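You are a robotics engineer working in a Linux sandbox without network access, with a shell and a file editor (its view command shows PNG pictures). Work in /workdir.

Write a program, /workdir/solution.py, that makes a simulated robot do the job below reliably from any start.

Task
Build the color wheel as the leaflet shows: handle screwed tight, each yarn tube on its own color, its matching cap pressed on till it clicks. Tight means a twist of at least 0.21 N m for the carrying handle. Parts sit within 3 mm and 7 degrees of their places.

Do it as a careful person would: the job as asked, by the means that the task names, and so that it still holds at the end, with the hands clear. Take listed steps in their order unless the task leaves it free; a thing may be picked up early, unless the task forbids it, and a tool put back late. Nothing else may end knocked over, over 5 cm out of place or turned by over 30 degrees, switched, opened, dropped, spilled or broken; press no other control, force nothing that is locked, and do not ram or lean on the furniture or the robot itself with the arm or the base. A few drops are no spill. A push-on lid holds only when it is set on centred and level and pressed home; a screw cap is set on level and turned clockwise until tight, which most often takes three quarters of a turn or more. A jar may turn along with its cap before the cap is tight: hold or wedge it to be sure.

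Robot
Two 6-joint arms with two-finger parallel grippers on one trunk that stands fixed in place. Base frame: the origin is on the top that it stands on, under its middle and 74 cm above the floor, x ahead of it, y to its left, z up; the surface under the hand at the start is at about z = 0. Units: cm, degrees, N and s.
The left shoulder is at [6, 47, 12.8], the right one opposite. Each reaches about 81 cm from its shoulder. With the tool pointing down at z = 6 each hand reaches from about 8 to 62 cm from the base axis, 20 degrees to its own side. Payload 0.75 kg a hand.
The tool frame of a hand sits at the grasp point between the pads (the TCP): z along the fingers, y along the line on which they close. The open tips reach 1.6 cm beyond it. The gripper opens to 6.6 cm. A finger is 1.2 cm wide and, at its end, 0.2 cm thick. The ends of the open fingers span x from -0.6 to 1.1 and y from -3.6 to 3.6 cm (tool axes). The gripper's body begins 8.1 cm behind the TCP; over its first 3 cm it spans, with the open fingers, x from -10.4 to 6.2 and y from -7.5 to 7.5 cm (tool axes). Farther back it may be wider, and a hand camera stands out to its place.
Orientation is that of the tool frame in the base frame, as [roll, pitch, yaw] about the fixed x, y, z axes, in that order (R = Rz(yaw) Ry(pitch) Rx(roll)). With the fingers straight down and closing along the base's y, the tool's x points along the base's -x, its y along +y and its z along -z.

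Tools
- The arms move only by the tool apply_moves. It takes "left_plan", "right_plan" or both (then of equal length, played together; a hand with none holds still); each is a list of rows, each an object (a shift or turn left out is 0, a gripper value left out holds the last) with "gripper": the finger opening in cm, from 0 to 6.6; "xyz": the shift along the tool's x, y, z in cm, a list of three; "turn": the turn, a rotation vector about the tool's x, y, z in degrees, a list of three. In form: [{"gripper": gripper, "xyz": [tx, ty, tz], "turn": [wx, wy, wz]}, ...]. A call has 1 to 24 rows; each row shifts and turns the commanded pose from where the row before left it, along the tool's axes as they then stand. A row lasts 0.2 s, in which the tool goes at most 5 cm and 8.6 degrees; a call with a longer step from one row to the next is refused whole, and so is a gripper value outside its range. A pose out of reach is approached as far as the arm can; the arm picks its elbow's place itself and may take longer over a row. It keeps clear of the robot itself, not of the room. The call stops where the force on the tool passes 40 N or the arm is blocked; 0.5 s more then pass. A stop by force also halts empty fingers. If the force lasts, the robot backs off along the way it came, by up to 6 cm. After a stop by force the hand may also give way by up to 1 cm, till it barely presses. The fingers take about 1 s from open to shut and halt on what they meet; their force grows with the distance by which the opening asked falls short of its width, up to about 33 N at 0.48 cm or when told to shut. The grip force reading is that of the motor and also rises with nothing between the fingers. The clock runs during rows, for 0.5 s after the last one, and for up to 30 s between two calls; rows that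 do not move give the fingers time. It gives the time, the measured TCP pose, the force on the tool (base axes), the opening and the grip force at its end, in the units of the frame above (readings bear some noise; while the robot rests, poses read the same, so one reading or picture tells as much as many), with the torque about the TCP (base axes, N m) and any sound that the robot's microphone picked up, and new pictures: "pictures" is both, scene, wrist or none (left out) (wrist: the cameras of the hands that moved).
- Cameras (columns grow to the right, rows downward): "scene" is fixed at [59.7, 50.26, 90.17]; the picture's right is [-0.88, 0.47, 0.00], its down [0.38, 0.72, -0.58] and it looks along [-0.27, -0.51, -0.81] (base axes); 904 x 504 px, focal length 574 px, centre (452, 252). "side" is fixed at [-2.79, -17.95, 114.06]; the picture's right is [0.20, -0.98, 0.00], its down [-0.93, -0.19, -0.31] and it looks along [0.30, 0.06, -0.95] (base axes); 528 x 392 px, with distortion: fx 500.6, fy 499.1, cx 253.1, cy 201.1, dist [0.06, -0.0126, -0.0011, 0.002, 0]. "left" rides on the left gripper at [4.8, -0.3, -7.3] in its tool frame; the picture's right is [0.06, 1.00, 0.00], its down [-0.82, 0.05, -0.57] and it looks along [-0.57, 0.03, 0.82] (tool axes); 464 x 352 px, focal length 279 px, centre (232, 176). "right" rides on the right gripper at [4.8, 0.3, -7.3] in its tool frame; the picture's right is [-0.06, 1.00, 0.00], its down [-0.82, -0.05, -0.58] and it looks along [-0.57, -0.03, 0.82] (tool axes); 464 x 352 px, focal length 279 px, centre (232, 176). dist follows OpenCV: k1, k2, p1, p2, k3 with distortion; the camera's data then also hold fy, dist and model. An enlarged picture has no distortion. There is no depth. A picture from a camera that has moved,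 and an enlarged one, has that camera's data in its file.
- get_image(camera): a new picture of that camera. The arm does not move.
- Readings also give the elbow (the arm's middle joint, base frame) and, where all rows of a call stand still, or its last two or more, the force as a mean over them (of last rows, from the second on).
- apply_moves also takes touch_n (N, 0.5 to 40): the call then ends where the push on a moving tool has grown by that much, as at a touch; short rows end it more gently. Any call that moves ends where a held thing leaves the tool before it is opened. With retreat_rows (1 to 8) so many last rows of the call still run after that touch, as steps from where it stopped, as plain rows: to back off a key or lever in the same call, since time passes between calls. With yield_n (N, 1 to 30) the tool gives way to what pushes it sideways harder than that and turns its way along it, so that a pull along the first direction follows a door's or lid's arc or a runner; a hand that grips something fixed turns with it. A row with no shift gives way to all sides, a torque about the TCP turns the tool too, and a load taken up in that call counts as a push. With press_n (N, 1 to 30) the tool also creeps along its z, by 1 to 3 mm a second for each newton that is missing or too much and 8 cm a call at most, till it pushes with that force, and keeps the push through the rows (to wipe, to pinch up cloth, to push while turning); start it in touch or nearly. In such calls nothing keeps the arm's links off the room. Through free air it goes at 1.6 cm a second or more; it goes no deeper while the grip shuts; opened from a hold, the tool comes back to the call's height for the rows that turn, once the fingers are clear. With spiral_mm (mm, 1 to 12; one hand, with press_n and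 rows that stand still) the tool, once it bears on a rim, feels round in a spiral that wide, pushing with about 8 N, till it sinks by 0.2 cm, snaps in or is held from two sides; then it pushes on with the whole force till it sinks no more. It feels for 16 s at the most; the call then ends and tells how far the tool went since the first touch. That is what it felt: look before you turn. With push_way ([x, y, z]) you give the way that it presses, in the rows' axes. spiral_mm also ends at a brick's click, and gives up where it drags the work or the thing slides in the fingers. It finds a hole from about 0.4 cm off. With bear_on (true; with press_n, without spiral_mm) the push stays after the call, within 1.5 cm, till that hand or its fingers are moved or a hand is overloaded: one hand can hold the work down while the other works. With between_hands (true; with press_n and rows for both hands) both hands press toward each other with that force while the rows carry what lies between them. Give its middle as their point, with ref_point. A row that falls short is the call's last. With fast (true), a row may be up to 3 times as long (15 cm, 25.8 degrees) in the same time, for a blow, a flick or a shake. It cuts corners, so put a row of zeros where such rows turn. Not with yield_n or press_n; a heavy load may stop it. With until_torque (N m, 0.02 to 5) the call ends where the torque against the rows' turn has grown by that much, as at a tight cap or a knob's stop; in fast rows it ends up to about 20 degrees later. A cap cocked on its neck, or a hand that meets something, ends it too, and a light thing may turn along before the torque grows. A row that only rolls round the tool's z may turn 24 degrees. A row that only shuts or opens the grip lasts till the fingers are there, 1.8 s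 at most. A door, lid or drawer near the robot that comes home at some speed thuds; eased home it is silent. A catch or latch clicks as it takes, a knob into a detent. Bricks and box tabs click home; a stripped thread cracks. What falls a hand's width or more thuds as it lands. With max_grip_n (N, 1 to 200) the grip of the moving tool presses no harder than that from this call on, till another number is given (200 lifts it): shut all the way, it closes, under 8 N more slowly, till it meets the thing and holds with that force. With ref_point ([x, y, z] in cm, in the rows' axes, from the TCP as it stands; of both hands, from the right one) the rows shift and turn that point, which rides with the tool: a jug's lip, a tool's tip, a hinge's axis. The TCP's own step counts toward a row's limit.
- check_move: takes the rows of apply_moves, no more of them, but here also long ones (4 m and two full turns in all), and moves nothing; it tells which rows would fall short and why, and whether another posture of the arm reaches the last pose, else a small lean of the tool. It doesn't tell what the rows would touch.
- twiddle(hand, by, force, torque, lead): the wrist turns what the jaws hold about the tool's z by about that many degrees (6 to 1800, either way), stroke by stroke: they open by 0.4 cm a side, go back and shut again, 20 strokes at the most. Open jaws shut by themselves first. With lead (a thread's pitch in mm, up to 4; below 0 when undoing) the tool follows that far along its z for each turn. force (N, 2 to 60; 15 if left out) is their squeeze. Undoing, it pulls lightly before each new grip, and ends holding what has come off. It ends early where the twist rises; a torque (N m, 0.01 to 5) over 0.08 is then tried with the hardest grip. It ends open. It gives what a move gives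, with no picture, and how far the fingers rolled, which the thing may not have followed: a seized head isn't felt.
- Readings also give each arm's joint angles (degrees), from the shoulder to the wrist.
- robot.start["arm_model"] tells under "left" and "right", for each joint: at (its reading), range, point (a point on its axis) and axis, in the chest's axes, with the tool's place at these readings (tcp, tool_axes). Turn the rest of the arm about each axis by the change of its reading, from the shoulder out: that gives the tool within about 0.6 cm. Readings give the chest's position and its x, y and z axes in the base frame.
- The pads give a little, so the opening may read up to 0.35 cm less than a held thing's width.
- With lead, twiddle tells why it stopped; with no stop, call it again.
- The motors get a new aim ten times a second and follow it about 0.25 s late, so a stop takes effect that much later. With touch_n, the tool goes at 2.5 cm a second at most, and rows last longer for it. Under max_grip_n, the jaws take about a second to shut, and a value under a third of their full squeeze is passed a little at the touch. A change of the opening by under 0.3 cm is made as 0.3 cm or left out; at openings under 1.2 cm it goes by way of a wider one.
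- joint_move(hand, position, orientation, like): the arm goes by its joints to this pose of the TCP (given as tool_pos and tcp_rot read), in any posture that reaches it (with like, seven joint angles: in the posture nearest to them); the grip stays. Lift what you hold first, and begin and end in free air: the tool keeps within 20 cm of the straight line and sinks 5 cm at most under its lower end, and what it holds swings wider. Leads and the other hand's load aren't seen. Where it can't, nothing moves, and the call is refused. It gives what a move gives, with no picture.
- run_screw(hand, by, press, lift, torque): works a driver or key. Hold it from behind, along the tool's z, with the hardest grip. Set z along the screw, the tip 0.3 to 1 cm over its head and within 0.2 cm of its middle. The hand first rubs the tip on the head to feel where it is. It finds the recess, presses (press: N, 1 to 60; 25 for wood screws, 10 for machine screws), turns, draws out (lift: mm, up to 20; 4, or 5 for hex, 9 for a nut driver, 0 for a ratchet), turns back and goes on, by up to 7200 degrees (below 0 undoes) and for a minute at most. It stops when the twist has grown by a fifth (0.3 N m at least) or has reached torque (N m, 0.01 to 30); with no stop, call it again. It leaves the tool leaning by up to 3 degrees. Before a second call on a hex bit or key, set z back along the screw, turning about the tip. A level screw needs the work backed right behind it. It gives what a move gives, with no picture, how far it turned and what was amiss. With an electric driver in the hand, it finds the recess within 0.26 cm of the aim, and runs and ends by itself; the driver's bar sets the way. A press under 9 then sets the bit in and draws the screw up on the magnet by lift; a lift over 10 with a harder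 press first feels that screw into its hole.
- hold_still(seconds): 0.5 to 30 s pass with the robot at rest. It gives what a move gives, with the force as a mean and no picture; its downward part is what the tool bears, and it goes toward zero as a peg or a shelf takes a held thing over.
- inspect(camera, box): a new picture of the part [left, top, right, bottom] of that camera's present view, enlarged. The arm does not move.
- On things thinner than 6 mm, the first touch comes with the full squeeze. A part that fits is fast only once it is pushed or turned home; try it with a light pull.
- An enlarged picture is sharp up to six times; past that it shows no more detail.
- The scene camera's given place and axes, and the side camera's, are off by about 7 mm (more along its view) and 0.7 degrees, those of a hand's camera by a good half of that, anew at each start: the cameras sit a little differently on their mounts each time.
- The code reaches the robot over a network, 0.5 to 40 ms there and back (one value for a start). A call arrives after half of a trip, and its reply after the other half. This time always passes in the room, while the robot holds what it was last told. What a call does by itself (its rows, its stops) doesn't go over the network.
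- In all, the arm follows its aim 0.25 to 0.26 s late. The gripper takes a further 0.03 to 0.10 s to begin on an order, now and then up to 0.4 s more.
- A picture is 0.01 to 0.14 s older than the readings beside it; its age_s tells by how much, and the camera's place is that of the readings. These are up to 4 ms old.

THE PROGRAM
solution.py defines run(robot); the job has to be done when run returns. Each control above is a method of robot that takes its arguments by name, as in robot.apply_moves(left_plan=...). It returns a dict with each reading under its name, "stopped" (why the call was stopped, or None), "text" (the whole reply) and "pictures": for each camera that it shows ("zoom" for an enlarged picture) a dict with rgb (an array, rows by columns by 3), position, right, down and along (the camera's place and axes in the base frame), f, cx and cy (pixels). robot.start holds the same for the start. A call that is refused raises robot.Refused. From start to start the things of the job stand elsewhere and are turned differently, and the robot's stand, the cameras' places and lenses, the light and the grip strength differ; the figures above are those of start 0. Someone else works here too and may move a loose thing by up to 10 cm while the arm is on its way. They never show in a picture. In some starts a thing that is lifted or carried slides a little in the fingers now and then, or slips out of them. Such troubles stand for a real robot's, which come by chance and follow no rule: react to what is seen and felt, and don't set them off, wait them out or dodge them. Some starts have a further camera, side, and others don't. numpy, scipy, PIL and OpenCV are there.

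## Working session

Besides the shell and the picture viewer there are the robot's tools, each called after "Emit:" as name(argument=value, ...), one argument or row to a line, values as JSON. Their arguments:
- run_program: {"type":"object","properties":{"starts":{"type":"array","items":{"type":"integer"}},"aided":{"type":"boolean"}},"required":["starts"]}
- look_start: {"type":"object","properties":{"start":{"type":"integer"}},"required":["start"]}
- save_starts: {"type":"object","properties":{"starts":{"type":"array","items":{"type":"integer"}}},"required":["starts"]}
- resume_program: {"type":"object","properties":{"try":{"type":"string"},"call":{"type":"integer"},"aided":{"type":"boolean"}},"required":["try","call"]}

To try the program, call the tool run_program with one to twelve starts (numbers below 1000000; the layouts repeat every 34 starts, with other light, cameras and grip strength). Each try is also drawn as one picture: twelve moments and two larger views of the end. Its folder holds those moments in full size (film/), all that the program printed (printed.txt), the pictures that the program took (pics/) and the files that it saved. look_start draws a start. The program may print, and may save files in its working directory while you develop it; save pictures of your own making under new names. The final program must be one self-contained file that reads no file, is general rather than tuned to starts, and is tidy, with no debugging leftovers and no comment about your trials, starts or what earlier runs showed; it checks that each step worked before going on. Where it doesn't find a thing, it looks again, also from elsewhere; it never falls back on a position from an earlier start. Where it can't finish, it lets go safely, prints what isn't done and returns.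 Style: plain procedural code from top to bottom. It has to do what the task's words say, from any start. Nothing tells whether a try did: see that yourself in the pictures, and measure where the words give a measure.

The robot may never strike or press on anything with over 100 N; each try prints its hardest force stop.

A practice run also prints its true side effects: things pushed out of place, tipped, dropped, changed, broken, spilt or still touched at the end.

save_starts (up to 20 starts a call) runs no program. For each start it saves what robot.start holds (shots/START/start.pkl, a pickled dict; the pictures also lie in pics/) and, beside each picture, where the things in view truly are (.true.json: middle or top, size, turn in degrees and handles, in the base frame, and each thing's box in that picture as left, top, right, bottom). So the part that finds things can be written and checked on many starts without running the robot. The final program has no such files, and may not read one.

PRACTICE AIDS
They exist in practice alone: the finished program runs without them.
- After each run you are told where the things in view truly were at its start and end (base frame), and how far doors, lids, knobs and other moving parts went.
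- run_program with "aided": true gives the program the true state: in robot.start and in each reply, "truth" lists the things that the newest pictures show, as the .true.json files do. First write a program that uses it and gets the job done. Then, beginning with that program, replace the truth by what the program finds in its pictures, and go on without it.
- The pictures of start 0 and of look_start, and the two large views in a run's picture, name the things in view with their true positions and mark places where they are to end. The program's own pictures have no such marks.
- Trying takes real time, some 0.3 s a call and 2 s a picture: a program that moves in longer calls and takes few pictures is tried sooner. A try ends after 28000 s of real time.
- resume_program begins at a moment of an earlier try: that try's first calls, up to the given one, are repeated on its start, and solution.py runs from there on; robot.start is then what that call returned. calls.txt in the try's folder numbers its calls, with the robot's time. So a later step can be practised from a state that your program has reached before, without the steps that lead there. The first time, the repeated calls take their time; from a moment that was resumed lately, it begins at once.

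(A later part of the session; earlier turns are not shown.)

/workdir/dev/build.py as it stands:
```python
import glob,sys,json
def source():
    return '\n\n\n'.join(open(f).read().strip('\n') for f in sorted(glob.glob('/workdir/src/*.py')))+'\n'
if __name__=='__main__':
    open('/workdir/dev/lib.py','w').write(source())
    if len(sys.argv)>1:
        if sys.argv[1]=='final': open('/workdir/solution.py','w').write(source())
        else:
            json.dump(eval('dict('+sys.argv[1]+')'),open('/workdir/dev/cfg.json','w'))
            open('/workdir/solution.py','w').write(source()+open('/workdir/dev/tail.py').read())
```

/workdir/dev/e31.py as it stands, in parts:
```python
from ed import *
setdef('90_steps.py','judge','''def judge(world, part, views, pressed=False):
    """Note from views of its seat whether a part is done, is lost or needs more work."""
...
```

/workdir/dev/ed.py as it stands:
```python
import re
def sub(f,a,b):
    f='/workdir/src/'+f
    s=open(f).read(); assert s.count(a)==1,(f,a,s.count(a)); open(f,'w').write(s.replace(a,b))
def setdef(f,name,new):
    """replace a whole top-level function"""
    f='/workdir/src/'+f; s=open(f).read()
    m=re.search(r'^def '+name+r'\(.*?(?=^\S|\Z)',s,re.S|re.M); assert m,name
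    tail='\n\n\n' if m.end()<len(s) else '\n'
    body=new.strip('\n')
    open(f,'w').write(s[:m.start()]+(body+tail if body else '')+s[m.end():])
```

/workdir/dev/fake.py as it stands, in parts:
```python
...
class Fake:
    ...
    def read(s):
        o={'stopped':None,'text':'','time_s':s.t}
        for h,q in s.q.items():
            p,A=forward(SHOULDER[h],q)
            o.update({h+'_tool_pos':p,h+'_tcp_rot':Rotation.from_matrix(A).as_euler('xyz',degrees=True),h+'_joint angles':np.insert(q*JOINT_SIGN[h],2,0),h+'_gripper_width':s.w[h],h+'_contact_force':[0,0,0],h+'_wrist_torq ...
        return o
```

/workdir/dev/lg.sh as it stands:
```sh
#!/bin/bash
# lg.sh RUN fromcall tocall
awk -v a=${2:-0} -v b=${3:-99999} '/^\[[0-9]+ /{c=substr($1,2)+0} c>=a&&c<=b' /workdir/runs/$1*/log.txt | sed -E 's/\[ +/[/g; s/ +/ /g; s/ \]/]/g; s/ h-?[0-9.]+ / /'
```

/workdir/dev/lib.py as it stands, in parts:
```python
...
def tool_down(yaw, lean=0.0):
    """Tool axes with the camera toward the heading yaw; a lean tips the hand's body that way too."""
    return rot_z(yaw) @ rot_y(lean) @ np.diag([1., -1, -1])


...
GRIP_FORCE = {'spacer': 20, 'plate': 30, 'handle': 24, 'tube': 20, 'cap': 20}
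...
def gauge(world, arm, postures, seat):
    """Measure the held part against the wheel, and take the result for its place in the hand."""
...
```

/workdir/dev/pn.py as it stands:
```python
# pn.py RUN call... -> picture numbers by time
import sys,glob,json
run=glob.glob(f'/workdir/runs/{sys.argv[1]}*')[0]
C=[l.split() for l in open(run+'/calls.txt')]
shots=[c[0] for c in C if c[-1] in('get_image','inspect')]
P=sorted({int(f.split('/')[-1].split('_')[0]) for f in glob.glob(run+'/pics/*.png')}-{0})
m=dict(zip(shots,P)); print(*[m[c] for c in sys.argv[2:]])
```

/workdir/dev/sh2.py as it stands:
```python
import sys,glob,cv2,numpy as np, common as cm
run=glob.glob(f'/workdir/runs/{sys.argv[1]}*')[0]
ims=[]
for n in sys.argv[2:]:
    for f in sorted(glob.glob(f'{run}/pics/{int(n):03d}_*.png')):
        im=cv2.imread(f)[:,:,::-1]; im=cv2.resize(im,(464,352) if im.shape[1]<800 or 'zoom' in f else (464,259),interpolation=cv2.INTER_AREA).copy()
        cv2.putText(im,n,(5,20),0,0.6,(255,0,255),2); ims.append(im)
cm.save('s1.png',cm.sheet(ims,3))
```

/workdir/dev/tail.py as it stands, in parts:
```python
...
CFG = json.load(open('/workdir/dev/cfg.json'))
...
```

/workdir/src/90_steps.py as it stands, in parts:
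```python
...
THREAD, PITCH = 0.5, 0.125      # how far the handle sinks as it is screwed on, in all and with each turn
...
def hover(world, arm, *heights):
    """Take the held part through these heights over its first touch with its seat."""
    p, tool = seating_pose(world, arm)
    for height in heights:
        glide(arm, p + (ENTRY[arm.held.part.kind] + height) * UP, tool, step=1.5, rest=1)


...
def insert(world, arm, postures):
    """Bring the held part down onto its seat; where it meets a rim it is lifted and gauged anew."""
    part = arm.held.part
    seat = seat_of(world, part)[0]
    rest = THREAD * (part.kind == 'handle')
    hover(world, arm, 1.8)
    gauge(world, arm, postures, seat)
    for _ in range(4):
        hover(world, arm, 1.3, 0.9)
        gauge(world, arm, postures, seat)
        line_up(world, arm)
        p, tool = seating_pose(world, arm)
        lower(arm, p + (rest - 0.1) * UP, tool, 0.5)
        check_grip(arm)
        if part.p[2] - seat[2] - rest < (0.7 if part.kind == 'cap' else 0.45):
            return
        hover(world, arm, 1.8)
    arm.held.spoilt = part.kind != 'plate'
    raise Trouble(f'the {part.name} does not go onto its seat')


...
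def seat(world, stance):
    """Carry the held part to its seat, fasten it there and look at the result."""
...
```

View /workdir/view/s1.png

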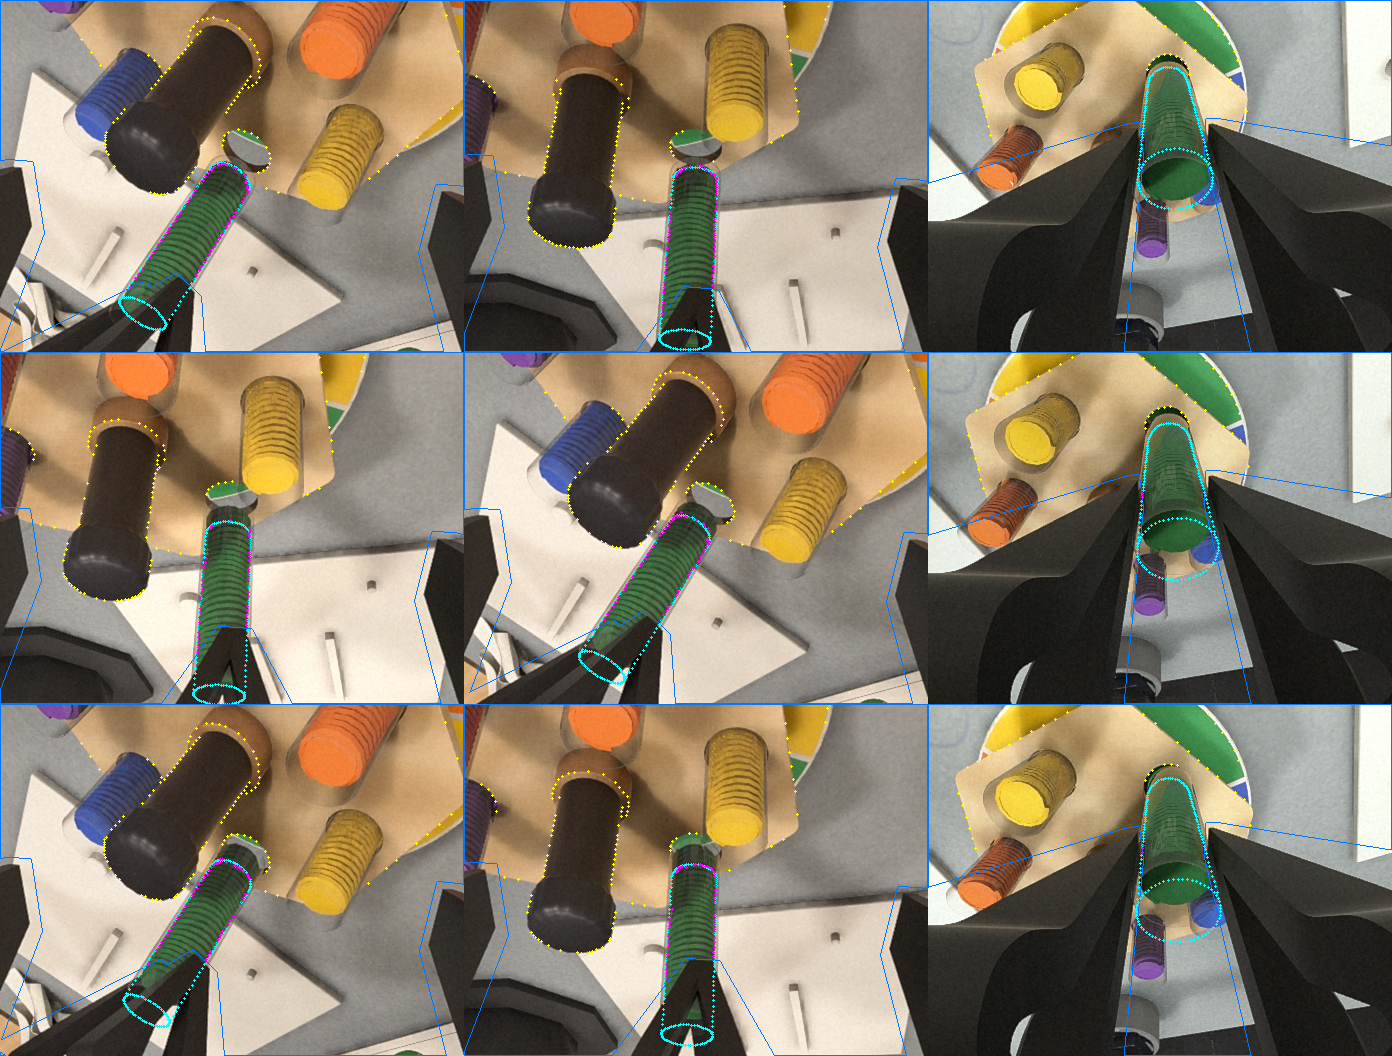

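```bash
cd /workdir/dev; grep -h "inhand.* tube" ../runs/04[79]*/log.txt ../runs/050*/log.txt | sed -E 's/\[ +/[/g; s/ +/ /g; s/ \]/]/g' | awk '{print $(NF-4),$(NF-3),$(NF-2),$(NF-1),$NF}' | paste - - - | head -30; grep -n -A3 -E "^26[0-4] " ../runs/050_start413/calls.txt | head -8; sed -n 55,168p ../src/20_motion.py
```

```text
sh0.96 d[-0.05 -0.04 0.06] 1.9	sh0.89 d[0.17 0.04 -0.01] 3.2	sh0.81 d[-0.35 -0.03 0.33] 1.4
sh1.00 d[-0.16 -0.06 0.36] 0.6	sh0.68 d[-0.02 0.04 -0.] 0.4	sh0.94 d[-0.19 -0.02 0.27] 0.4
sh0.97 d[-0.02 0.02 0.17] 6.9	sh0.88 d[-0.04 -0.08 0.04] 1.6	sh0.93 d[0.14 -0.04 0.08] 1.3
sh0.87 d[-0.06 0.01 0.05] 1.1	sh0.85 d[0.05 -0.17 0.03] 1.2	sh0.97 d[-0.21 -0.1 0.02] 1.2
sh0.97 d[0.23 -0.03 -0.07] 7.0	sh0.95 d[-0.07 0.12 -0.06] 3.1	sh0.98 d[0.08 0.02 -0.04] 1.8
sh0.90 d[-0.37 -0.2 0.33] 1.5	sh0.90 d[0.02 0.03 0.02] 1.0	sh0.90 d[-0.07 0.06 0.31] 0.9
sh0.94 d[-0.03 -0.01 0.31] 3.3	sh1.00 d[-0.06 -0.1 0.32] 0.5	sh0.95 d[0.12 -0.09 -0.05] 7.7
sh1.00 d[-0.23 -0.09 0.18] 0.9	sh0.97 d[0.12 -0.02 0.13] 6.4	sh0.98 d[0.27 -0.08 0.35] 5.6
sh0.62 d[0.01 0.02 0.24] 0.1	sh0.96 d[-0.1 -0.11 -0.03] 0.7	sh0.97 d[-0.17 0.04 0.37] 1.0
sh0.86 d[0.04 0. 0.08] 1.5	sh0.79 d[0.04 0.05 0.03] 2.1	sh0.94 d[-0.14 -0.04 0.18] 1.2
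sh1.00 d[0.23 0.01 -0.14] 4.2	sh0.73 d[0.27 0.04 0.37] 1.6	sh0.82 d[0.15 -0.03 -0.01] 5.0
sh1.00 d[0.02 -0.01 0.13] 0.2	sh0.71 d[0.13 0.01 0.2] 2.1	sh0.96 d[-0.19 -0.17 0.13] 1.3
sh0.87 d[-0.02 -0.01 0.26] 7.6	sh0.98 d[0.06 0.09 0.15] 1.0	sh0.96 d[0.28 0.08 -0.21] 0.8
sh0.96 d[0.13 -0.02 -0.04] 1.8	sh0.90 d[-0.05 0.14 -0.09] 1.7	sh0.88 d[-0.22 0.04 0.14] 2.1
sh0.88 d[0.19 -0.07 -0.07] 1.4	sh0.83 d[0.11 -0.18 0.34] 6.5	sh0.94 d[-0.24 0.05 0.13] 0.3
sh0.84 d[-0.1 0.05 0.31] 2.8	sh1.00 d[-0.08 -0.07 0.3] 1.0	sh0.96 d[0.13 -0.04 0.27] 2.0
sh0.97 d[-0.21 -0.01 0.08] 1.5	sh0.91 d[0.02 -0.06 0.07] 1.2	sh0.83 d[0. -0.14 0.21] 2.1
sh0.82 d[-0.07 -0.07 0.16] 2.4	sh0.80 d[-0.02 0.01 0.05] 0.2	sh1.00 d[-0.16 0.01 0.21] 0.4
sh1.00 d[-0.01 -0.06 0.37] 0.9	sh0.86 d[0.03 0.03 0.01] 1.6	sh0.78 d[-0.12 -0.11 0.33] 1.2
sh0.95 d[0.37 0.07 -0.29] 6.5	sh1.00 d[-0.3 -0.05 0.52] 0.4	sh0.83 d[-0.01 -0.03 0.04] 0.7
sh0.83 d[-0.09 0.01 0.42] 1.2	sh0.00 d[0. 0. 0.] 0.0	sh1.00 d[0.11 0.01 0.08] 0.6
sh1.00 d[-0.13 -0.02 0.25] 2.4	sh0.92 d[-0.03 -0. 0.17] 0.6	sh0.97 d[-0.15 0.01 0.09] 0.7
sh0.88 d[-0.11 0.01 0.25] 0.7		
260:260 387.1 s apply_moves
261:261 387.9 s apply_moves
262:262 389.0 s apply_moves
263:263 391.0 s apply_moves
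264:264 392.4 s apply_moves
265-265 393.7 s apply_moves
266-266 395.2 s apply_moves
267-267 397.6 s apply_moves
def sag(q):
    return weight_torques(q) * SOFTNESS


def resting_aim(arm, q):
    """The aim under which the joints rest at q, given their weight and the way they last turned."""
    band = arm.band + np.abs(weight_torques(q)) * [0, 0.075, 0, 0, 0, 0]
    return q - sag(q) + arm.side * band


def play(arm, rows, **options):
    try:
        reply = arm.robot.apply_moves(**{arm.name + '_plan': rows}, **options)
    except arm.robot.Refused as refusal:
        raise Trouble(f'a move of the {arm.name} arm was refused: {refusal}') from None
    take_readings(arm, reply)
    take_readings(arm.other, reply)
    arm.clicks += len(re.findall('heard.*(snap|click)', reply['text']))
    return reply


def rows_to(arm, aims):
    """Rows that lead the commanded pose through these motor angles."""
    rows = []
    p, axes = forward(0, arm.aim)
    for aim in aims:
        p1, axes1 = forward(0, aim)
        rows.append({'xyz': (axes.T @ (p1 - p)).tolist(), 'turn': turn_vector(axes.T @ axes1).tolist()})
        p, axes = p1, axes1
    return rows


def aims_for(arm, goals):
    """Motor aims that bring the joints through these angles."""
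    aims, farthest = [], arm.motors
    for goal in goals:
        arm.side = np.where((goal - farthest) * arm.side < -SLACK, -arm.side, arm.side)
        farthest = np.where((goal - farthest) * arm.side > 0, goal, farthest)
        aims.append(resting_aim(arm, goal))
    return aims


def pace(path, step, turn):
    """Points along a joint path, at most step cm and turn degrees apart and closer at both ends."""
    poses = [forward(0, q) for q in path]
    cost = [max(norm(b[0] - a[0]) / step, norm(turn_vector(a[1].T @ b[1])) / turn, 1e-6)
            for a, b in zip(poses, poses[1:])]
    along = np.concatenate([[0], np.cumsum(cost)])
    if along[-1] <= 0.4:
        return [path[-1]]
    count = max(2, math.ceil(along[-1] + 1.1))
    weights = np.ones(count)
    weights[0], weights[-1] = 0.55, 0.35
    marks = np.cumsum(weights) / weights.sum() * along[-1]
    path = np.array(path)
    return list(np.stack([np.interp(marks, along, path[:, j]) for j in range(6)], 1))


def too_long(rows, times=1):
    return any(norm(row['xyz']) > 4.9 * times or norm(row['turn']) > 8.4 * times for row in rows)


def follow(arm, path, step=3.0, turn=6.0, grip=None, rest=0, free=True, **options):
    """Run along a path of true joint angles; a move through free air also teaches where the aim lies."""
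    goals = [q - arm.error[:6] for q in pace([arm.q] + list(path), step, turn)]
    former_side = arm.side
    aims = aims_for(arm, goals)
    while too_long(rows_to(arm, aims), 1 if options else 3):
        aims = [aim for before, after in zip([arm.aim] + aims, aims) for aim in ((before + after) / 2, after)]
    aims += [aims[-1]] * rest
    for first in range(0, len(aims), 24):
        rows = rows_to(arm, aims[first:first + 24])
        if grip is not None and first == 0:
            rows[0]['gripper'] = grip
        reply = play(arm, rows, **options, **({'fast': True} if too_long(rows) else {}))
        if reply['stopped']:
            arm.aim = arm.motors - sag(arm.motors)
            if 'until_torque' in options:
                return reply
            raise Trouble(f'the {arm.name} arm was stopped: {reply["stopped"]}')
        arm.aim = aims[first + len(rows) - 1]
    if free:
        beyond = arm.motors - goals[-1]
        arm.band = np.clip(arm.band - 0.1 * (arm.side != former_side) * np.clip(beyond * arm.side, -0.4, 0.4), 0, 1)
        arm.aim = arm.aim + beyond - 0.35 * np.clip(beyond, -0.4, 0.4)
    return reply


def straight_path(arm, p, axes, start=None):
    """Joint angles along the straight line to a pose, or None where it leaves the arm's reach."""
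    q = arm.q if start is None else start
    p0, axes0 = pose_at(arm, q)
    turn = turn_vector(axes0.T @ axes)
    count = max(1, math.ceil(norm(p - p0) / 1.5), math.ceil(norm(turn) / 6))
    path = []
    for t in np.arange(1, count + 1) / count:
        q = joints_for(arm, p0 + t * (p - p0), axes0 @ turn_matrix(t * turn), q)
        if q is None or np.any(q < JOINT_LOW + 2) or np.any(q > JOINT_HIGH - 2):
            return None
        path.append(q)
    return path


def glide(arm, p, axes=None, **options):
    path = straight_path(arm, p, arm.axes if axes is None else axes)
    if path is None:
        raise Trouble(f'the {arm.name} arm does not reach {np.round(p, 1)}')
    return follow(arm, path, **options)


def set_grip(arm, width, force=None):
    options = {} if force is None else {'max_grip_n': force}
    return play(arm, [{'gripper': width}], **options)
```

```bash
cd /workdir/dev; bash lg.sh 050_start413 276 290 | cut -c1-150; python sh2.py 050_start413 $(python pn.py 050_start413 259 280 $(grep -m1 -E "^\[28[0-9].*inhand" ../runs/050_start413/log.txt | sed -E 's/^\[([0-9]+) .*/\1/') 529)
```

```text
[276 409s] refit red tube [26.92 58.68 1.37] up[0.11 57.3 -0.66] T[26.3, 58.6, 1.3] t90 sh0.93 d[0.23 -0.06 0.19]
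[276 409s] evidence 3.81
[276 409s] PLAN 0.8s red tube 
 take left c0.4 lean60 p[26.92 58.68 1.37] w4.9 q[51. 12. 123. -20. 71. -28.] 
 put left c0.3 lean60 p[16. 0. 4.75] w4.9 q[-59. 48. 60. -50. 105. 123.]
[278 412s] refit red tube [26.95 58.76 1.37] up[0.05 57.18 3.72] T[26.3, 58.6, 1.3] t90 sh0.96 d[0.03 0.09 -0.]
[280 414s] refit red tube [26.94 58.72 1.29] up[0.59 57.04 5.41] T[26.3, 58.6, 1.3] t90 sh0.96 d[-0.01 -0.04 -0.08]
[283 416s] grip left 0 -> 2.36
[288 428s] inhand red tube [15.83 -0.02 7.57] up[-5.28 0.36 57.05] T[15.3, -0.2, 7.8] t2 sh0.98 d[0.27 -0.08 0.35] 5.6
```

View /workdir/view/s1.png

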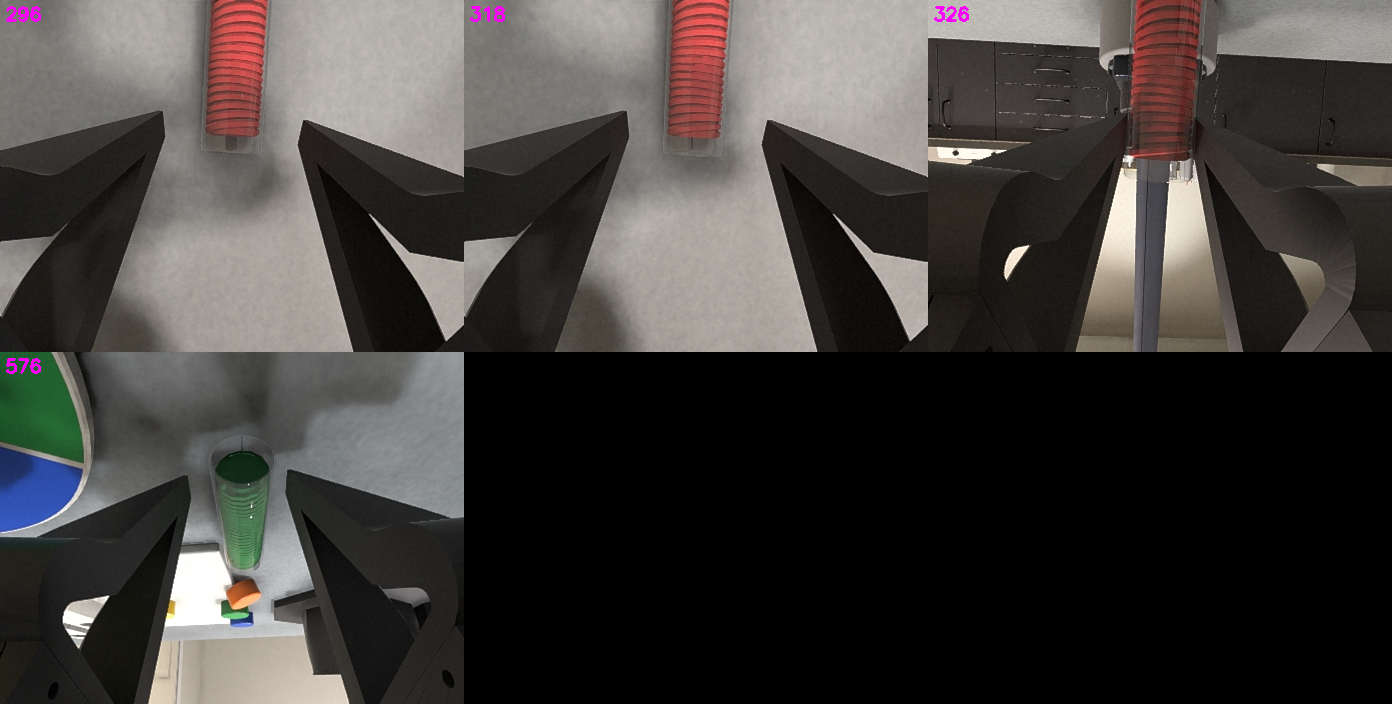

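```bash
cd /workdir/dev; cat h_one.py; ls ../runs/050_start413/state_02* ../runs/050_start421/state_03*; python - <<'EOF'
from ed import *
sub('90_steps.py',"""    rest = THREAD * (part.kind == 'handle')
    hover(world, arm, 1.8)
    gauge(""","""    rest, slack = THREAD * (part.kind == 'handle'), 0.7 if part.kind == 'cap' else 0.45
    hover(world, arm, 1.8)
    gauge(""")
sub('90_steps.py',"""        if part.p[2] - seat[2] - rest < (0.7 if part.kind == 'cap' else 0.45):
            return
""","""        if part.p[2] - seat[2] - rest < slack:
            return
        slack += 0.6 * (part.kind == 'tube')        # the plate guides it, and shade may hide its lower end
""")
EOF
cat > h_deep.py <<'EOF'
exec(open('/workdir/dev/h_one.py').read())
GRIP_FORCE['tube'] = CFG.get('force', 20)
def new_hold(part, lean, height):
    axes = tool_down(30, lean).T
    return Record(part=part, p=np.array([0, 0, CFG.get('depth', 1) if part.kind == 'tube' else 1]) - height * axes[:, 2], axes=axes, spoilt=False)
EOF
python build.py "hook='/workdir/dev/h_deep.py',parts=['red tube'],state='/workdir/runs/050_start413/state_0253.pkl',force=28,depth=0.8"; cat cfg.json
```

```text
def build(world):
    get_bearings(world)
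    for name in CFG['parts']:
        part=[p for p in world.parts if p.name==name][0]
        work_on(world,part,lambda: part.done)
    raise Enough
../runs/050_start413/state_0253.pkl
../runs/050_start413/state_0274.pkl
../runs/050_start413/state_0297.pkl
../runs/050_start421/state_0343.pkl
../runs/050_start421/state_0368.pkl
../runs/050_start421/state_0387.pkl
{"hook": "/workdir/dev/h_deep.py", "parts": ["red tube"], "state": "/workdir/runs/050_start413/state_0253.pkl", "force": 28, "depth": 0.8}
```

Emit:
resume_program(
  try="050_start413",
  call=253,
  aided=true,
)

```text
start 413: the program ran to its end; ended at 525 s after 118 calls; force stops 0; side effects: none; picture: runs/051_start413/film.png
truly, at the start (base frame, cm): color wheel base middle [32.1, 9.5, 4.3], turned -95.0 degrees; long spacer middle [22.1, -4.6, 1.5], turned 0.0 degrees; tube guide plate middle [23.9, -28.3, 2.2], turned -137.0 degrees; red yarn tube middle [26.3, 58.9, 1.2], turned 180.0 degrees; orange yarn tube middle [22.8, 30.0, 5.6], turned -81.0 degrees; yellow yarn tube middle [45.0, 52.4, 5.6], turned 168.0 degrees; green yarn tube middle [17.9, 20.4, 1.3], turned -5.0 degrees; blue yarn tube middle [34.5, 51.6, 5.6], turned 154.0 degrees; purple yarn tube middle [53.4, 38.0, 1.2], turned -90.0 degrees; carrying handle middle [35.0, -12.6, 2.3], turned -24.0 degrees; red tube cap middle [37.5, 26.3, 1.6], turned 73.0 degrees; orange tube cap middle [19.2, 34.5, 1.3], turned 102.0 degrees; yellow tube cap middle [28.6, 37.5, 1.6], turned -113.0 degrees; green tube cap middle [20.7, 39.4, 1.6], turned -171.0 degrees; blue tube cap middle [20.5, 45.8, 1.6], turned -94.0 degrees; purple tube cap middle [32.8, 42.8, 1.6], turned -8.0 degrees
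truly, at the end (base frame, cm): color wheel base middle [32.1, 9.5, 4.3], turned -95.0 degrees; long spacer middle [32.1, 9.5, 3.1], turned 78.0 degrees; tube guide plate middle [32.1, 9.5, 6.2], turned 85.0 degrees; red yarn tube middle [38.2, 8.9, 5.8], turned -157.0 degrees; orange yarn tube middle [22.8, 30.0, 5.6], turned -81.0 degrees; yellow yarn tube middle [45.0, 52.4, 5.6], turned 168.0 degrees; green yarn tube middle [17.9, 20.4, 1.3], turned -5.0 degrees; blue yarn tube middle [34.5, 51.6, 5.6], turned 154.0 degrees; purple yarn tube middle [53.4, 38.0, 1.2], turned -90.0 degrees; carrying handle middle [32.1, 9.5, 10.5], turned -5.0 degrees; red tube cap middle [37.5, 26.3, 1.6], turned 73.0 degrees; orange tube cap middle [19.2, 34.5, 1.3], turned 102.0 degrees; yellow tube cap middle [28.6, 37.5, 1.6], turned -113.0 degrees; green tube cap middle [20.7, 39.4, 1.6], turned -171.0 degrees; blue tube cap middle [20.5, 45.8, 1.6], turned -94.0 degrees; purple tube cap middle [32.8, 42.8, 1.6], turned -8.0 degrees
red tube: the red tube is not where it was
```

```bash
cd /workdir/dev; bash lg.sh 051_start413 250 380 | grep -v -E "gauge|lined" | cut -c1-160
```

```text
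[253 0s] wheel [32.58 9.54 -4.95]
[255 382s] refit red tube [26.83 58.53 1.31] up[0.01 -57.25 2.45] T[26.3, 58.9, 1.2] t90 sh0.91 d[0.21 -0.2 -0.13]
[255 382s] evidence -3.49
[255 382s] PLAN 0.7s red tube 
 take left c1.0 lean60 p[26.83 58.53 1.31] w4.9 q[51. 13. 123. -21. 71. -27.] 
 put left c0.3 lean60 p[16. 0. 4.75] w4.9 q[-59. 48. 61. -50. 105. 123.]
[257 385s] refit red tube [26.92 59.01 1.27] up[-0.04 57.3 0.38] T[26.3, 58.9, 1.2] t90 sh0.96 d[0.09 0.48 -0.05]
[259 386s] refit red tube [26.9 58.98 1.18] up[-0.03 57.28 1.41] T[26.3, 58.9, 1.2] t90 sh0.96 d[-0.02 -0.03 -0.08]
[262 389s] grip left 0 -> 2.36
[267 400s] inhand red tube [15.76 -0.01 7.75] up[-6.36 0.94 56.94] T[13.9, -0.1, 8.0] t13 sh0.84 d[0.17 -0.06 0.36] 6.6
[275 407s] lowered [-0.02 -0.08 0.51] F [2.2 -1. 6.5] red tube [15.97 -0.11 4.46]
[276 409s] grip left 4.9 -> 4.92
[277 410s] PLAN 0.8s red tube 
 take left c0.0 lean-0 p[15.97 -0.11 4.46] w4.9 q[-78. 27. 78. -0. 74. 31.] 
 seat left c0.0 lean-0 p[38.76 8.98 5.75] w4.9 q[-49. 31. 69. 0. 80. -19.]
[279 414s] PRINT red tube: the red tube is not where it was
[289 429s] detect 0.1s 
 red tube [17.65 -0.16 1.32] up[57.29 -0.7 0.42] T[17.3, -0.3, 1.3] t90
[292 435s] refit red tube [17.6 -0.18 1.46] up[57.3 -0.7 -0.04] T[17.3, -0.3, 1.3] t90 sh0.89 d[-0.04 -0.02 0.14]
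[292 435s] evidence 3.04
[292 435s] PLAN 6.0s red tube 
 take left c0.3 lean90 p[17.6 -0.18 1.46] w4.9 q[-72. 34. 79. -0. 67. -72.] 
 put left c0.4 lean90 p[10. 16. 1.25] w4.9 q[-83. 10. 119. 0. 51. 7.]
[295 448s] refit red tube [17.66 -0.28 1.4] up[57.26 -0.41 -2.19] T[17.3, -0.3, 1.3] t90 sh0.95 d[0.06 -0.1 -0.05]
[297 449s] refit red tube [17.66 -0.28 1.33] up[57.28 -0.46 -1.42] T[17.3, -0.3, 1.3] t90 sh0.81 d[-0. 0. -0.07]
[300 452s] grip left 0 -> 2.36
[303 456s] inhand red tube [10.02 15.83 4.18] up[0.24 -57.28 -1.52] T[9.6, 15.9, 4.4] t88 sh0.86 d[-0.14 -0.02 0.34] 1.6
[311 462s] lowered [0.02 -0.09 0.35] F [-0.7 2. 12.] red tube [10.01 15.9 0.78]
[312 463s] grip left 4.9 -> 4.84
[313 465s] PLAN 0.4s red tube 
 take left c2.4 lean60 p[10.01 15.9 0.78] w4.9 q[-85. 30. 95. 3. 85. 4.] 
 put left c0.3 lean60 p[16. 0. 4.75] w4.9 q[-59. 48. 61. -50. 105. 123.]
[315 467s] refit red tube [9.93 16.06 0.87] up[-0.33 -57.22 2.95] T[9.5, 15.9, 1.2] t90 sh0.90 d[-0.08 0.16 0.09]
[317 469s] refit red tube [9.92 15.95 0.81] up[-0.58 -57.04 5.39] T[9.5, 15.9, 1.2] t90 sh0.96 d[-0.01 -0.11 -0.06]
[320 472s] grip left 0 -> 2.36
[323 477s] inhand red tube [16.37 0.25 7.7] up[-4.84 0.32 57.09] T[15.9, 0.1, 7.9] t3 sh1.00 d[0.26 -0.06 -0.09] 5.6
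[330 482s] lowered [0.03 -0. 0.66] F [-1.7 1.7 7.1] red tube [16.02 -0.02 4.61]
[331 484s] grip left 4.9 -> 4.84
[332 486s] PLAN 0.9s red tube 
 take left c0.0 lean-0 p[16.02 -0.02 4.61] w4.9 q[-78. 27. 78. -0. 75. 31.] 
 seat left c0.0 lean-0 p[38.76 8.98 5.75] w4.9 q[-49. 31. 69. 0. 80. -19.]
[334 490s] refit red tube [15.85 -0.01 4.63] up[-0.01 0.01 57.3] T[15.4, -0.2, 4.8] t0 sh0.93 d[-0.17 0.01 0.02]
[336 491s] refit red tube [15.87 -0.05 4.52] up[-0.02 0.01 57.3] T[15.4, -0.2, 4.8] t0 sh0.93 d[0.02 -0.04 -0.11]
[339 494s] grip left 0 -> 2.36
[366 519s] lowered [0.04 -0.02 0.09] F [1.4 -1.2 6.9] red tube [38.8 8.95 5.74]
[367 520s] grip left 4.9 -> 4.88
[371 524s] MEASURED True red tube [38.79 8.86 5.72] up[-0.43 2.86 57.23] T[38.2, 8.9, 5.8] t0 sh0.90/0.87 n2 [0.03 -0.11 -0.03]
[371 524s] END cpu 17.969459908
```

```bash
cd /workdir/src; cat 10_geom.py; sed -n 1,54p 20_motion.py; cat 30_camera.py
```

```text
"""Build the color wheel: spacer, guide plate and handle on the post, then the six yarn tubes and their caps.

The arms calibrate themselves on the wheel's pattern and find the parts with their hand cameras. Each part
is taken, stood up or handed over by way of the table if need be, gauged over its seat by the other hand's
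camera, seated and looked at. Whatever goes wrong raises Trouble, and the step is planned anew.
"""

import itertools
import math
import re
from types import SimpleNamespace as Record

import cv2
import numpy as np
from scipy.optimize import least_squares
from scipy.signal import fftconvolve
from scipy.spatial.distance import cdist
from scipy.spatial.transform import Rotation

# ---------------------------------------------------------------- the robot (cm, degrees)

SHOULDER = {'left': np.array([6, 47, 12.8]), 'right': np.array([6, -47, 12.8])}
JOINT_SIGN = {'left': np.array([-1, 1, 1, -1, 1, -1.]), 'right': np.ones(6)}
UPPER_ARM, FOREARM, HAND, ELBOW_BEND = 30.585, 30.0, 19.972, 11.227
JOINT_LOW = np.array([-175, -104, 2, -175, -105, -175.])
JOINT_HIGH = np.array([175, 70, 178, 175, 126, 175.])
PARKED = np.array([0, -35, 100, 0, 100, 0.])
OPEN = 6.6
UP = np.array([0, 0, 1.])


class Trouble(Exception):
    """A step went wrong in a way that a fresh attempt may mend."""


# ---------------------------------------------------------------- geometry

def rot_y(angle):
    c, s = math.cos(math.radians(angle)), math.sin(math.radians(angle))
    return np.array([[c, 0, s], [0, 1, 0], [-s, 0, c]])


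def rot_z(angle):
    c, s = math.cos(math.radians(angle)), math.sin(math.radians(angle))
    return np.array([[c, -s, 0], [s, c, 0], [0, 0, 1]])


def turn_matrix(vector):
    return cv2.Rodrigues(np.radians(np.asarray(vector, float)))[0]


def turn_vector(matrix):
    return Rotation.from_matrix(matrix).as_rotvec(degrees=True)


def wrap(angle, period=360):
    return (angle + period / 2) % period - period / 2


def norm(v):
    return float(np.linalg.norm(v))


def unit(v):
    return v / np.maximum(np.linalg.norm(v, axis=-1, keepdims=True), 1e-9)


def heading(v):
    return math.degrees(math.atan2(v[1], v[0]))


def direction(angle):
    return rot_z(angle)[:, 0]


def angle_between(a, b):
    return math.degrees(math.acos(np.clip(unit(a) @ unit(b), -1, 1)))


def turn_onto(a, b):
    """The shortest rotation that takes direction a to direction b."""
    axis = np.cross(a, b)
    if norm(axis) < 1e-9:
        axis = np.cross(a, [0.3, 0.8, 0.5])
    return turn_matrix(unit(axis) * angle_between(a, b))


def at_height(point, z):
    return np.array([point[0], point[1], z], float)


# ---------------------------------------------------------------- kinematics

def skeleton(q):
    """Elbow, wrist, TCP (from the shoulder) and tool axes at joint angles q."""
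    waist = rot_z(q[0])
    elbow = UPPER_ARM * waist @ rot_y(q[1] + ELBOW_BEND)[:, 2]
    fore = waist @ rot_y(q[1] + q[2])
    wrist = elbow + FOREARM * fore[:, 2]
    axes = fore @ rot_z(q[3]) @ rot_y(q[4]) @ rot_z(q[5])
    return elbow, wrist, wrist + HAND * axes[:, 2], axes


def forward(shoulder, q):
    _, _, tcp, axes = skeleton(q)
    return shoulder + tcp, axes


def inverse(shoulder, p, axes, near=None):
    """Joint angles for a tool pose, or None; the wrist bends downward unless near says otherwise."""
    w = p - HAND * axes[:, 2] - shoulder
    d = norm(w)
    if not 8 < d < UPPER_ARM + FOREARM - 0.01:
        return None
    line = math.degrees(math.atan2(math.hypot(w[0], w[1]), w[2]))
    upper = line - math.degrees(math.acos((UPPER_ARM ** 2 + d * d - FOREARM ** 2) / (2 * UPPER_ARM * d)))
    fore = line + math.degrees(math.acos((FOREARM ** 2 + d * d - UPPER_ARM ** 2) / (2 * FOREARM * d)))
    m = (rot_z(heading(w)) @ rot_y(fore)).T @ axes
    q = np.array([heading(w), upper - ELBOW_BEND, fore - upper + ELBOW_BEND, heading(m[:, 2]),
                  math.degrees(math.acos(min(1, max(-1, m[2, 2])))), heading([-m[2, 0], m[2, 1]])])
    if near is None:
        return q
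    flipped = np.array([*q[:3], q[3] + 180, -q[4], q[5] + 180])
    q, flipped = near + wrap(q - near), near + wrap(flipped - near)
    return q if np.abs(q - near).sum() <= np.abs(flipped - near).sum() else flipped


def comfortable(q, margin=6):
    """Whether a posture keeps away from the joint limits and from a straight elbow or wrist."""
    return (q is not None and bool(np.all(q > JOINT_LOW + margin) and np.all(q < JOINT_HIGH - margin))
            and q[2] > 21 + 2.5 * margin and abs(q[3]) < 116 - margin
            and 12 + margin < q[4] < 126 - margin + 22 * min(0, math.cos(math.radians(q[5]))))


def strain(q):
    """How awkward a posture is, from 0 to a few units."""
    return (q[3] / 90) ** 2 + (q[5] / 160) ** 4 + max(0, (55 - q[2]) / 20) ** 2 + max(0, (40 - q[4]) / 20) ** 2


def tool_down(yaw, lean=0.0):
    """Tool axes with the camera toward the heading yaw; a lean tips the hand's body that way too."""
    return rot_z(yaw) @ rot_y(lean) @ np.diag([1., -1, -1])


def push_torques(q):
    """What each joint has to exert (N m) for the TCP to push straight down with 1 N."""
    height = forward(0, q)[0][2]
    return np.array([height - forward(0, q + turn)[0][2] for turn in np.eye(6)]) / math.radians(1) / 100


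def weight_torques(q):
    """What the arm's own weight loads each joint with (N m)."""
    elbow, wrist, _, axes = skeleton(q)
    side = rot_z(q[0])[:, 1]
    fore = (wrist - elbow) / FOREARM
    hinge = axes @ rot_z(-q[5])[:, 1]
    moment = 0.35 * 3 * axes[:, 2] + 0.6 * (11 * axes[:, 2] - 2.5 * axes[:, 0])
    about_elbow = moment + 1.41 * FOREARM * fore
    about_shoulder = about_elbow + 2.24 * elbow
    pull = [0.0981 * np.array([-m[1], m[0], 0]) for m in (about_shoulder, about_elbow, moment)]
    return np.array([0, pull[0] @ side, pull[1] @ side, pull[2] @ fore, pull[2] @ hinge, 0])


# ---------------------------------------------------------------- moving an arm
#
# An arm's record holds its motor readings (motors), the pose last commanded (aim) and its
# calibration (error); q, p and axes are the true joint angles and tool pose that follow.

ERROR_SPREAD = np.array([1.0, 1.0, 1.0, 2.0, 2.0, 2.0,      # joint zeros
                         0.25, 0.25, 0.15,                  # shoulder
                         0.4, 0.4, 0.4, 0.35, 0.35, 0.2,    # camera place and turn
                         0.01])                             # focal length
SLACK = np.array([0.07, 0.2, 0.3, 0.15, 0.3, 0.4])          # smaller setbacks don't reverse a joint
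SOFTNESS = np.array([0, 0.135, 0.15, 0.8, 0.2, 0])          # degrees that a joint gives for each N m


def new_arm(robot, name):
    arm = Record(robot=robot, name=name, error=np.zeros(len(ERROR_SPREAD)), side=np.ones(6),
                 band=np.array([0.22, 0.15, 0.45, 0.15, 0.13, 0.28]), balance=np.ones(3), held=None, other=None,
                 stance=None, clicks=0, first_picture=robot.start['pictures'][name])
    take_readings(arm, robot.start)
    arm.aim = arm.motors - sag(arm.motors)
    return arm


def shoulder_of(arm):
    return SHOULDER[arm.name] + arm.error[6:9]


def joints_for(arm, p, axes, near=None):
    return inverse(shoulder_of(arm), p, axes, near)


def pose_at(arm, q):
    return forward(shoulder_of(arm), q)


def take_readings(arm, reply):
    key = arm.name + '_'
    joints = np.delete(np.array(reply[key + 'joint angles'], float), 2) * JOINT_SIGN[arm.name]
    axes = Rotation.from_euler('xyz', reply[key + 'tcp_rot'], degrees=True).as_matrix()
    finer = inverse(SHOULDER[arm.name], np.array(reply[key + 'tool_pos']), axes, joints)
    arm.motors = finer if finer is not None and np.abs(finer - joints).max() < 1 else joints
    arm.width = reply[key + 'gripper_width']
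    arm.force = np.array(reply.get(key + 'mean force', reply[key + 'contact_force']), float)
    arm.torque = np.array(reply[key + 'wrist_torque'], float)
    update_pose(arm)


def update_pose(arm):
    arm.q = arm.motors + arm.error[:6]
    arm.p, arm.axes = pose_at(arm, arm.q)
    if arm.held:
        arm.held.part.p, arm.held.part.axes = arm.p + arm.axes @ arm.held.p, arm.axes @ arm.held.axes



# ---------------------------------------------------------------- pictures

COLORS = ('red', 'orange', 'yellow', 'green', 'blue', 'purple')    # clockwise round the wheel
TUBE_ORDER = ('red', 'orange', 'yellow', 'purple', 'blue', 'green')
HUES = np.array([357, 22, 48, 131, 224, 274.])
HUE_WIDTHS = np.array([15, 12, 12, 40, 26, 28.])
CAMERA_PLACE = {'left': np.array([4.75, -0.285, -7.25]), 'right': np.array([4.75, 0.285, -7.25])}
CAMERA_AXES = {'left': rot_z(176.55) @ rot_y(35.1) @ rot_z(-90), 'right': rot_z(-176.55) @ rot_y(35.1) @ rot_z(-90)}


def as_view(picture):
    axes = np.stack([picture['right'], picture['down'], picture['along']], 1)
    return Record(rgb=picture['rgb'], place=np.array(picture['position'], float), axes=axes, f=picture['f'],
                  centre=np.array([picture['cx'], picture['cy']]), hand=None, balance=np.ones(3),
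                  hsv=None, smooth=None, labels=None, free=None, likeness={})


def hand_camera(name, error, q):
    """Place and axes of a hand's camera at the true joint angles q."""
    p, axes = forward(SHOULDER[name] + error[6:9], q)
    return p + axes @ (CAMERA_PLACE[name] + error[9:12]), axes @ turn_matrix(error[12:15]) @ CAMERA_AXES[name]


def apply_calibration(view, error):
    q = view.motors + error[:6]
    view.place, view.axes = hand_camera(view.hand, error, q)
    view.tool = forward(SHOULDER[view.hand] + error[6:9], q)
    view.f = view.given_f * (1 + error[15])


def hand_view(arm, picture):
    view = as_view(picture)
    axes = Rotation.from_matrix(view.axes @ CAMERA_AXES[arm.name].T).as_matrix()
    motors = inverse(SHOULDER[arm.name], view.place - axes @ CAMERA_PLACE[arm.name], axes, arm.motors)
    view.motors = arm.motors if motors is None else motors
    view.hand, view.given_f, view.width, view.balance = arm.name, view.f, arm.width, arm.balance
    apply_calibration(view, arm.error)
    return view


def look(arm):
    return hand_view(arm, arm.robot.get_image(camera=arm.name)['pictures'][arm.name])


def project(view, points):
    local = (np.asarray(points, float) - view.place) @ view.axes
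    return view.centre + view.f * local[..., :2] / np.maximum(local[..., 2:], 0.5)


def rays(view, pixels):
    flat = (np.asarray(pixels, float) - view.centre) / view.f
    return unit(np.concatenate([flat, np.ones_like(flat[..., :1])], -1) @ view.axes.T)


def on_level(view, pixels, z):
    d = rays(view, pixels)
    return view.place + d * (z - view.place[2]) / np.minimum(d[..., 2:], -0.02)


def in_picture(view, pixels, border=2):
    return np.all((pixels > border) & (pixels < np.array(view.rgb.shape[1::-1]) - border), -1)


def sample(image, pixels, nearest=False, outside=None):
    grid = np.clip(pixels - 0.5, -1e4, 1e4).astype(np.float32).reshape(len(pixels), -1, 2)
    border = {'borderMode': cv2.BORDER_REPLICATE} if outside is None else {'borderValue': outside}
    values = cv2.remap(image, grid, None, cv2.INTER_NEAREST if nearest else cv2.INTER_LINEAR, **border)
    return values.reshape(pixels.shape[:-1] + image.shape[2:])


def level_grid(centre, half, cell, z):
    """Points of a level square; rows run along x and columns along y."""
    steps = np.arange(-round(half / cell), round(half / cell) + 1) * cell
    x, y = np.meshgrid(centre[0] + steps, centre[1] + steps, indexing='ij')
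    return np.stack([x, y, np.full(x.shape, float(z))], -1)


def hsv_of(view):
    if view.hsv is None:
        view.hsv = cv2.cvtColor((view.rgb * view.balance / 255).astype(np.float32), cv2.COLOR_RGB2HSV)
    return view.hsv


def white_balance(views):
    """Factors for red, green and blue that make the nearly grey pixels of these views grey."""
    pixels = np.concatenate([view.rgb[::4, ::4].reshape(-1, 3) for view in views]).astype(float)
    grey = pixels[(pixels.min(1) > 0.72 * pixels.max(1)) & (pixels.min(1) > 90) & (pixels.max(1) < 250)]
    return np.median(grey.mean(1, keepdims=True) / grey, 0) * [0.99, 1, 1.01]


def smoothed(view):
    if view.smooth is None:
        view.smooth = cv2.GaussianBlur(np.sqrt(view.rgb.astype(np.float32) / 255), (0, 0), 0.7) * 1.5
    return view.smooth


def color_labels(view):
    """For each pixel the number of the wheel color that it shows, or -1."""
    if view.labels is None:
        hsv = hsv_of(view)
        table = np.abs(wrap(np.arange(361)[:, None] - HUES)).argmin(1).astype(np.int16)
        view.labels = table[hsv[..., 0].astype(int)]
        view.labels[(hsv[..., 1] < 0.36) | (hsv[..., 2] < 0.15)] = -1
    return view.labels


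def image_normals(view, points, tangents, outward):
    """Pixels of edge points and the unit normals of the edges there, on the outward side."""
    pixels = project(view, points)
    t = unit(project(view, points + 0.01 * tangents) - pixels)
    normals = np.stack([t[:, 1], -t[:, 0]], 1)
    side = ((project(view, points + 0.01 * outward) - pixels) * normals).sum(1)
    return pixels, normals * np.where(side < 0, -1, 1)[:, None]


def strongest_rise(image, pixels, normals, reach):
    """Where the image rises most along each normal, and by how much per pixel."""
    steps = np.arange(-reach - 1, reach + 1.01, 0.5)
    profile = sample(image, pixels[:, None] + steps[None, :, None] * normals[:, None])
    rise = profile[:, 2:] - profile[:, :-2]
    best = rise[:, 1:-1].argmax(1) + 1
    before, peak, after = (rise[np.arange(len(pixels)), best + k] for k in (-1, 0, 1))
    shift = np.clip(0.5 * (before - after) / np.minimum(before - 2 * peak + after, -1e-6), -1, 1)
    return pixels + (steps[1:-1][best] + 0.5 * shift)[:, None] * normals, peak


def moved_view(view, change):
    return Record(**{**vars(view), 'place': view.place + change[:3], 'axes': turn_matrix(change[3:]) @ view.axes})
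```

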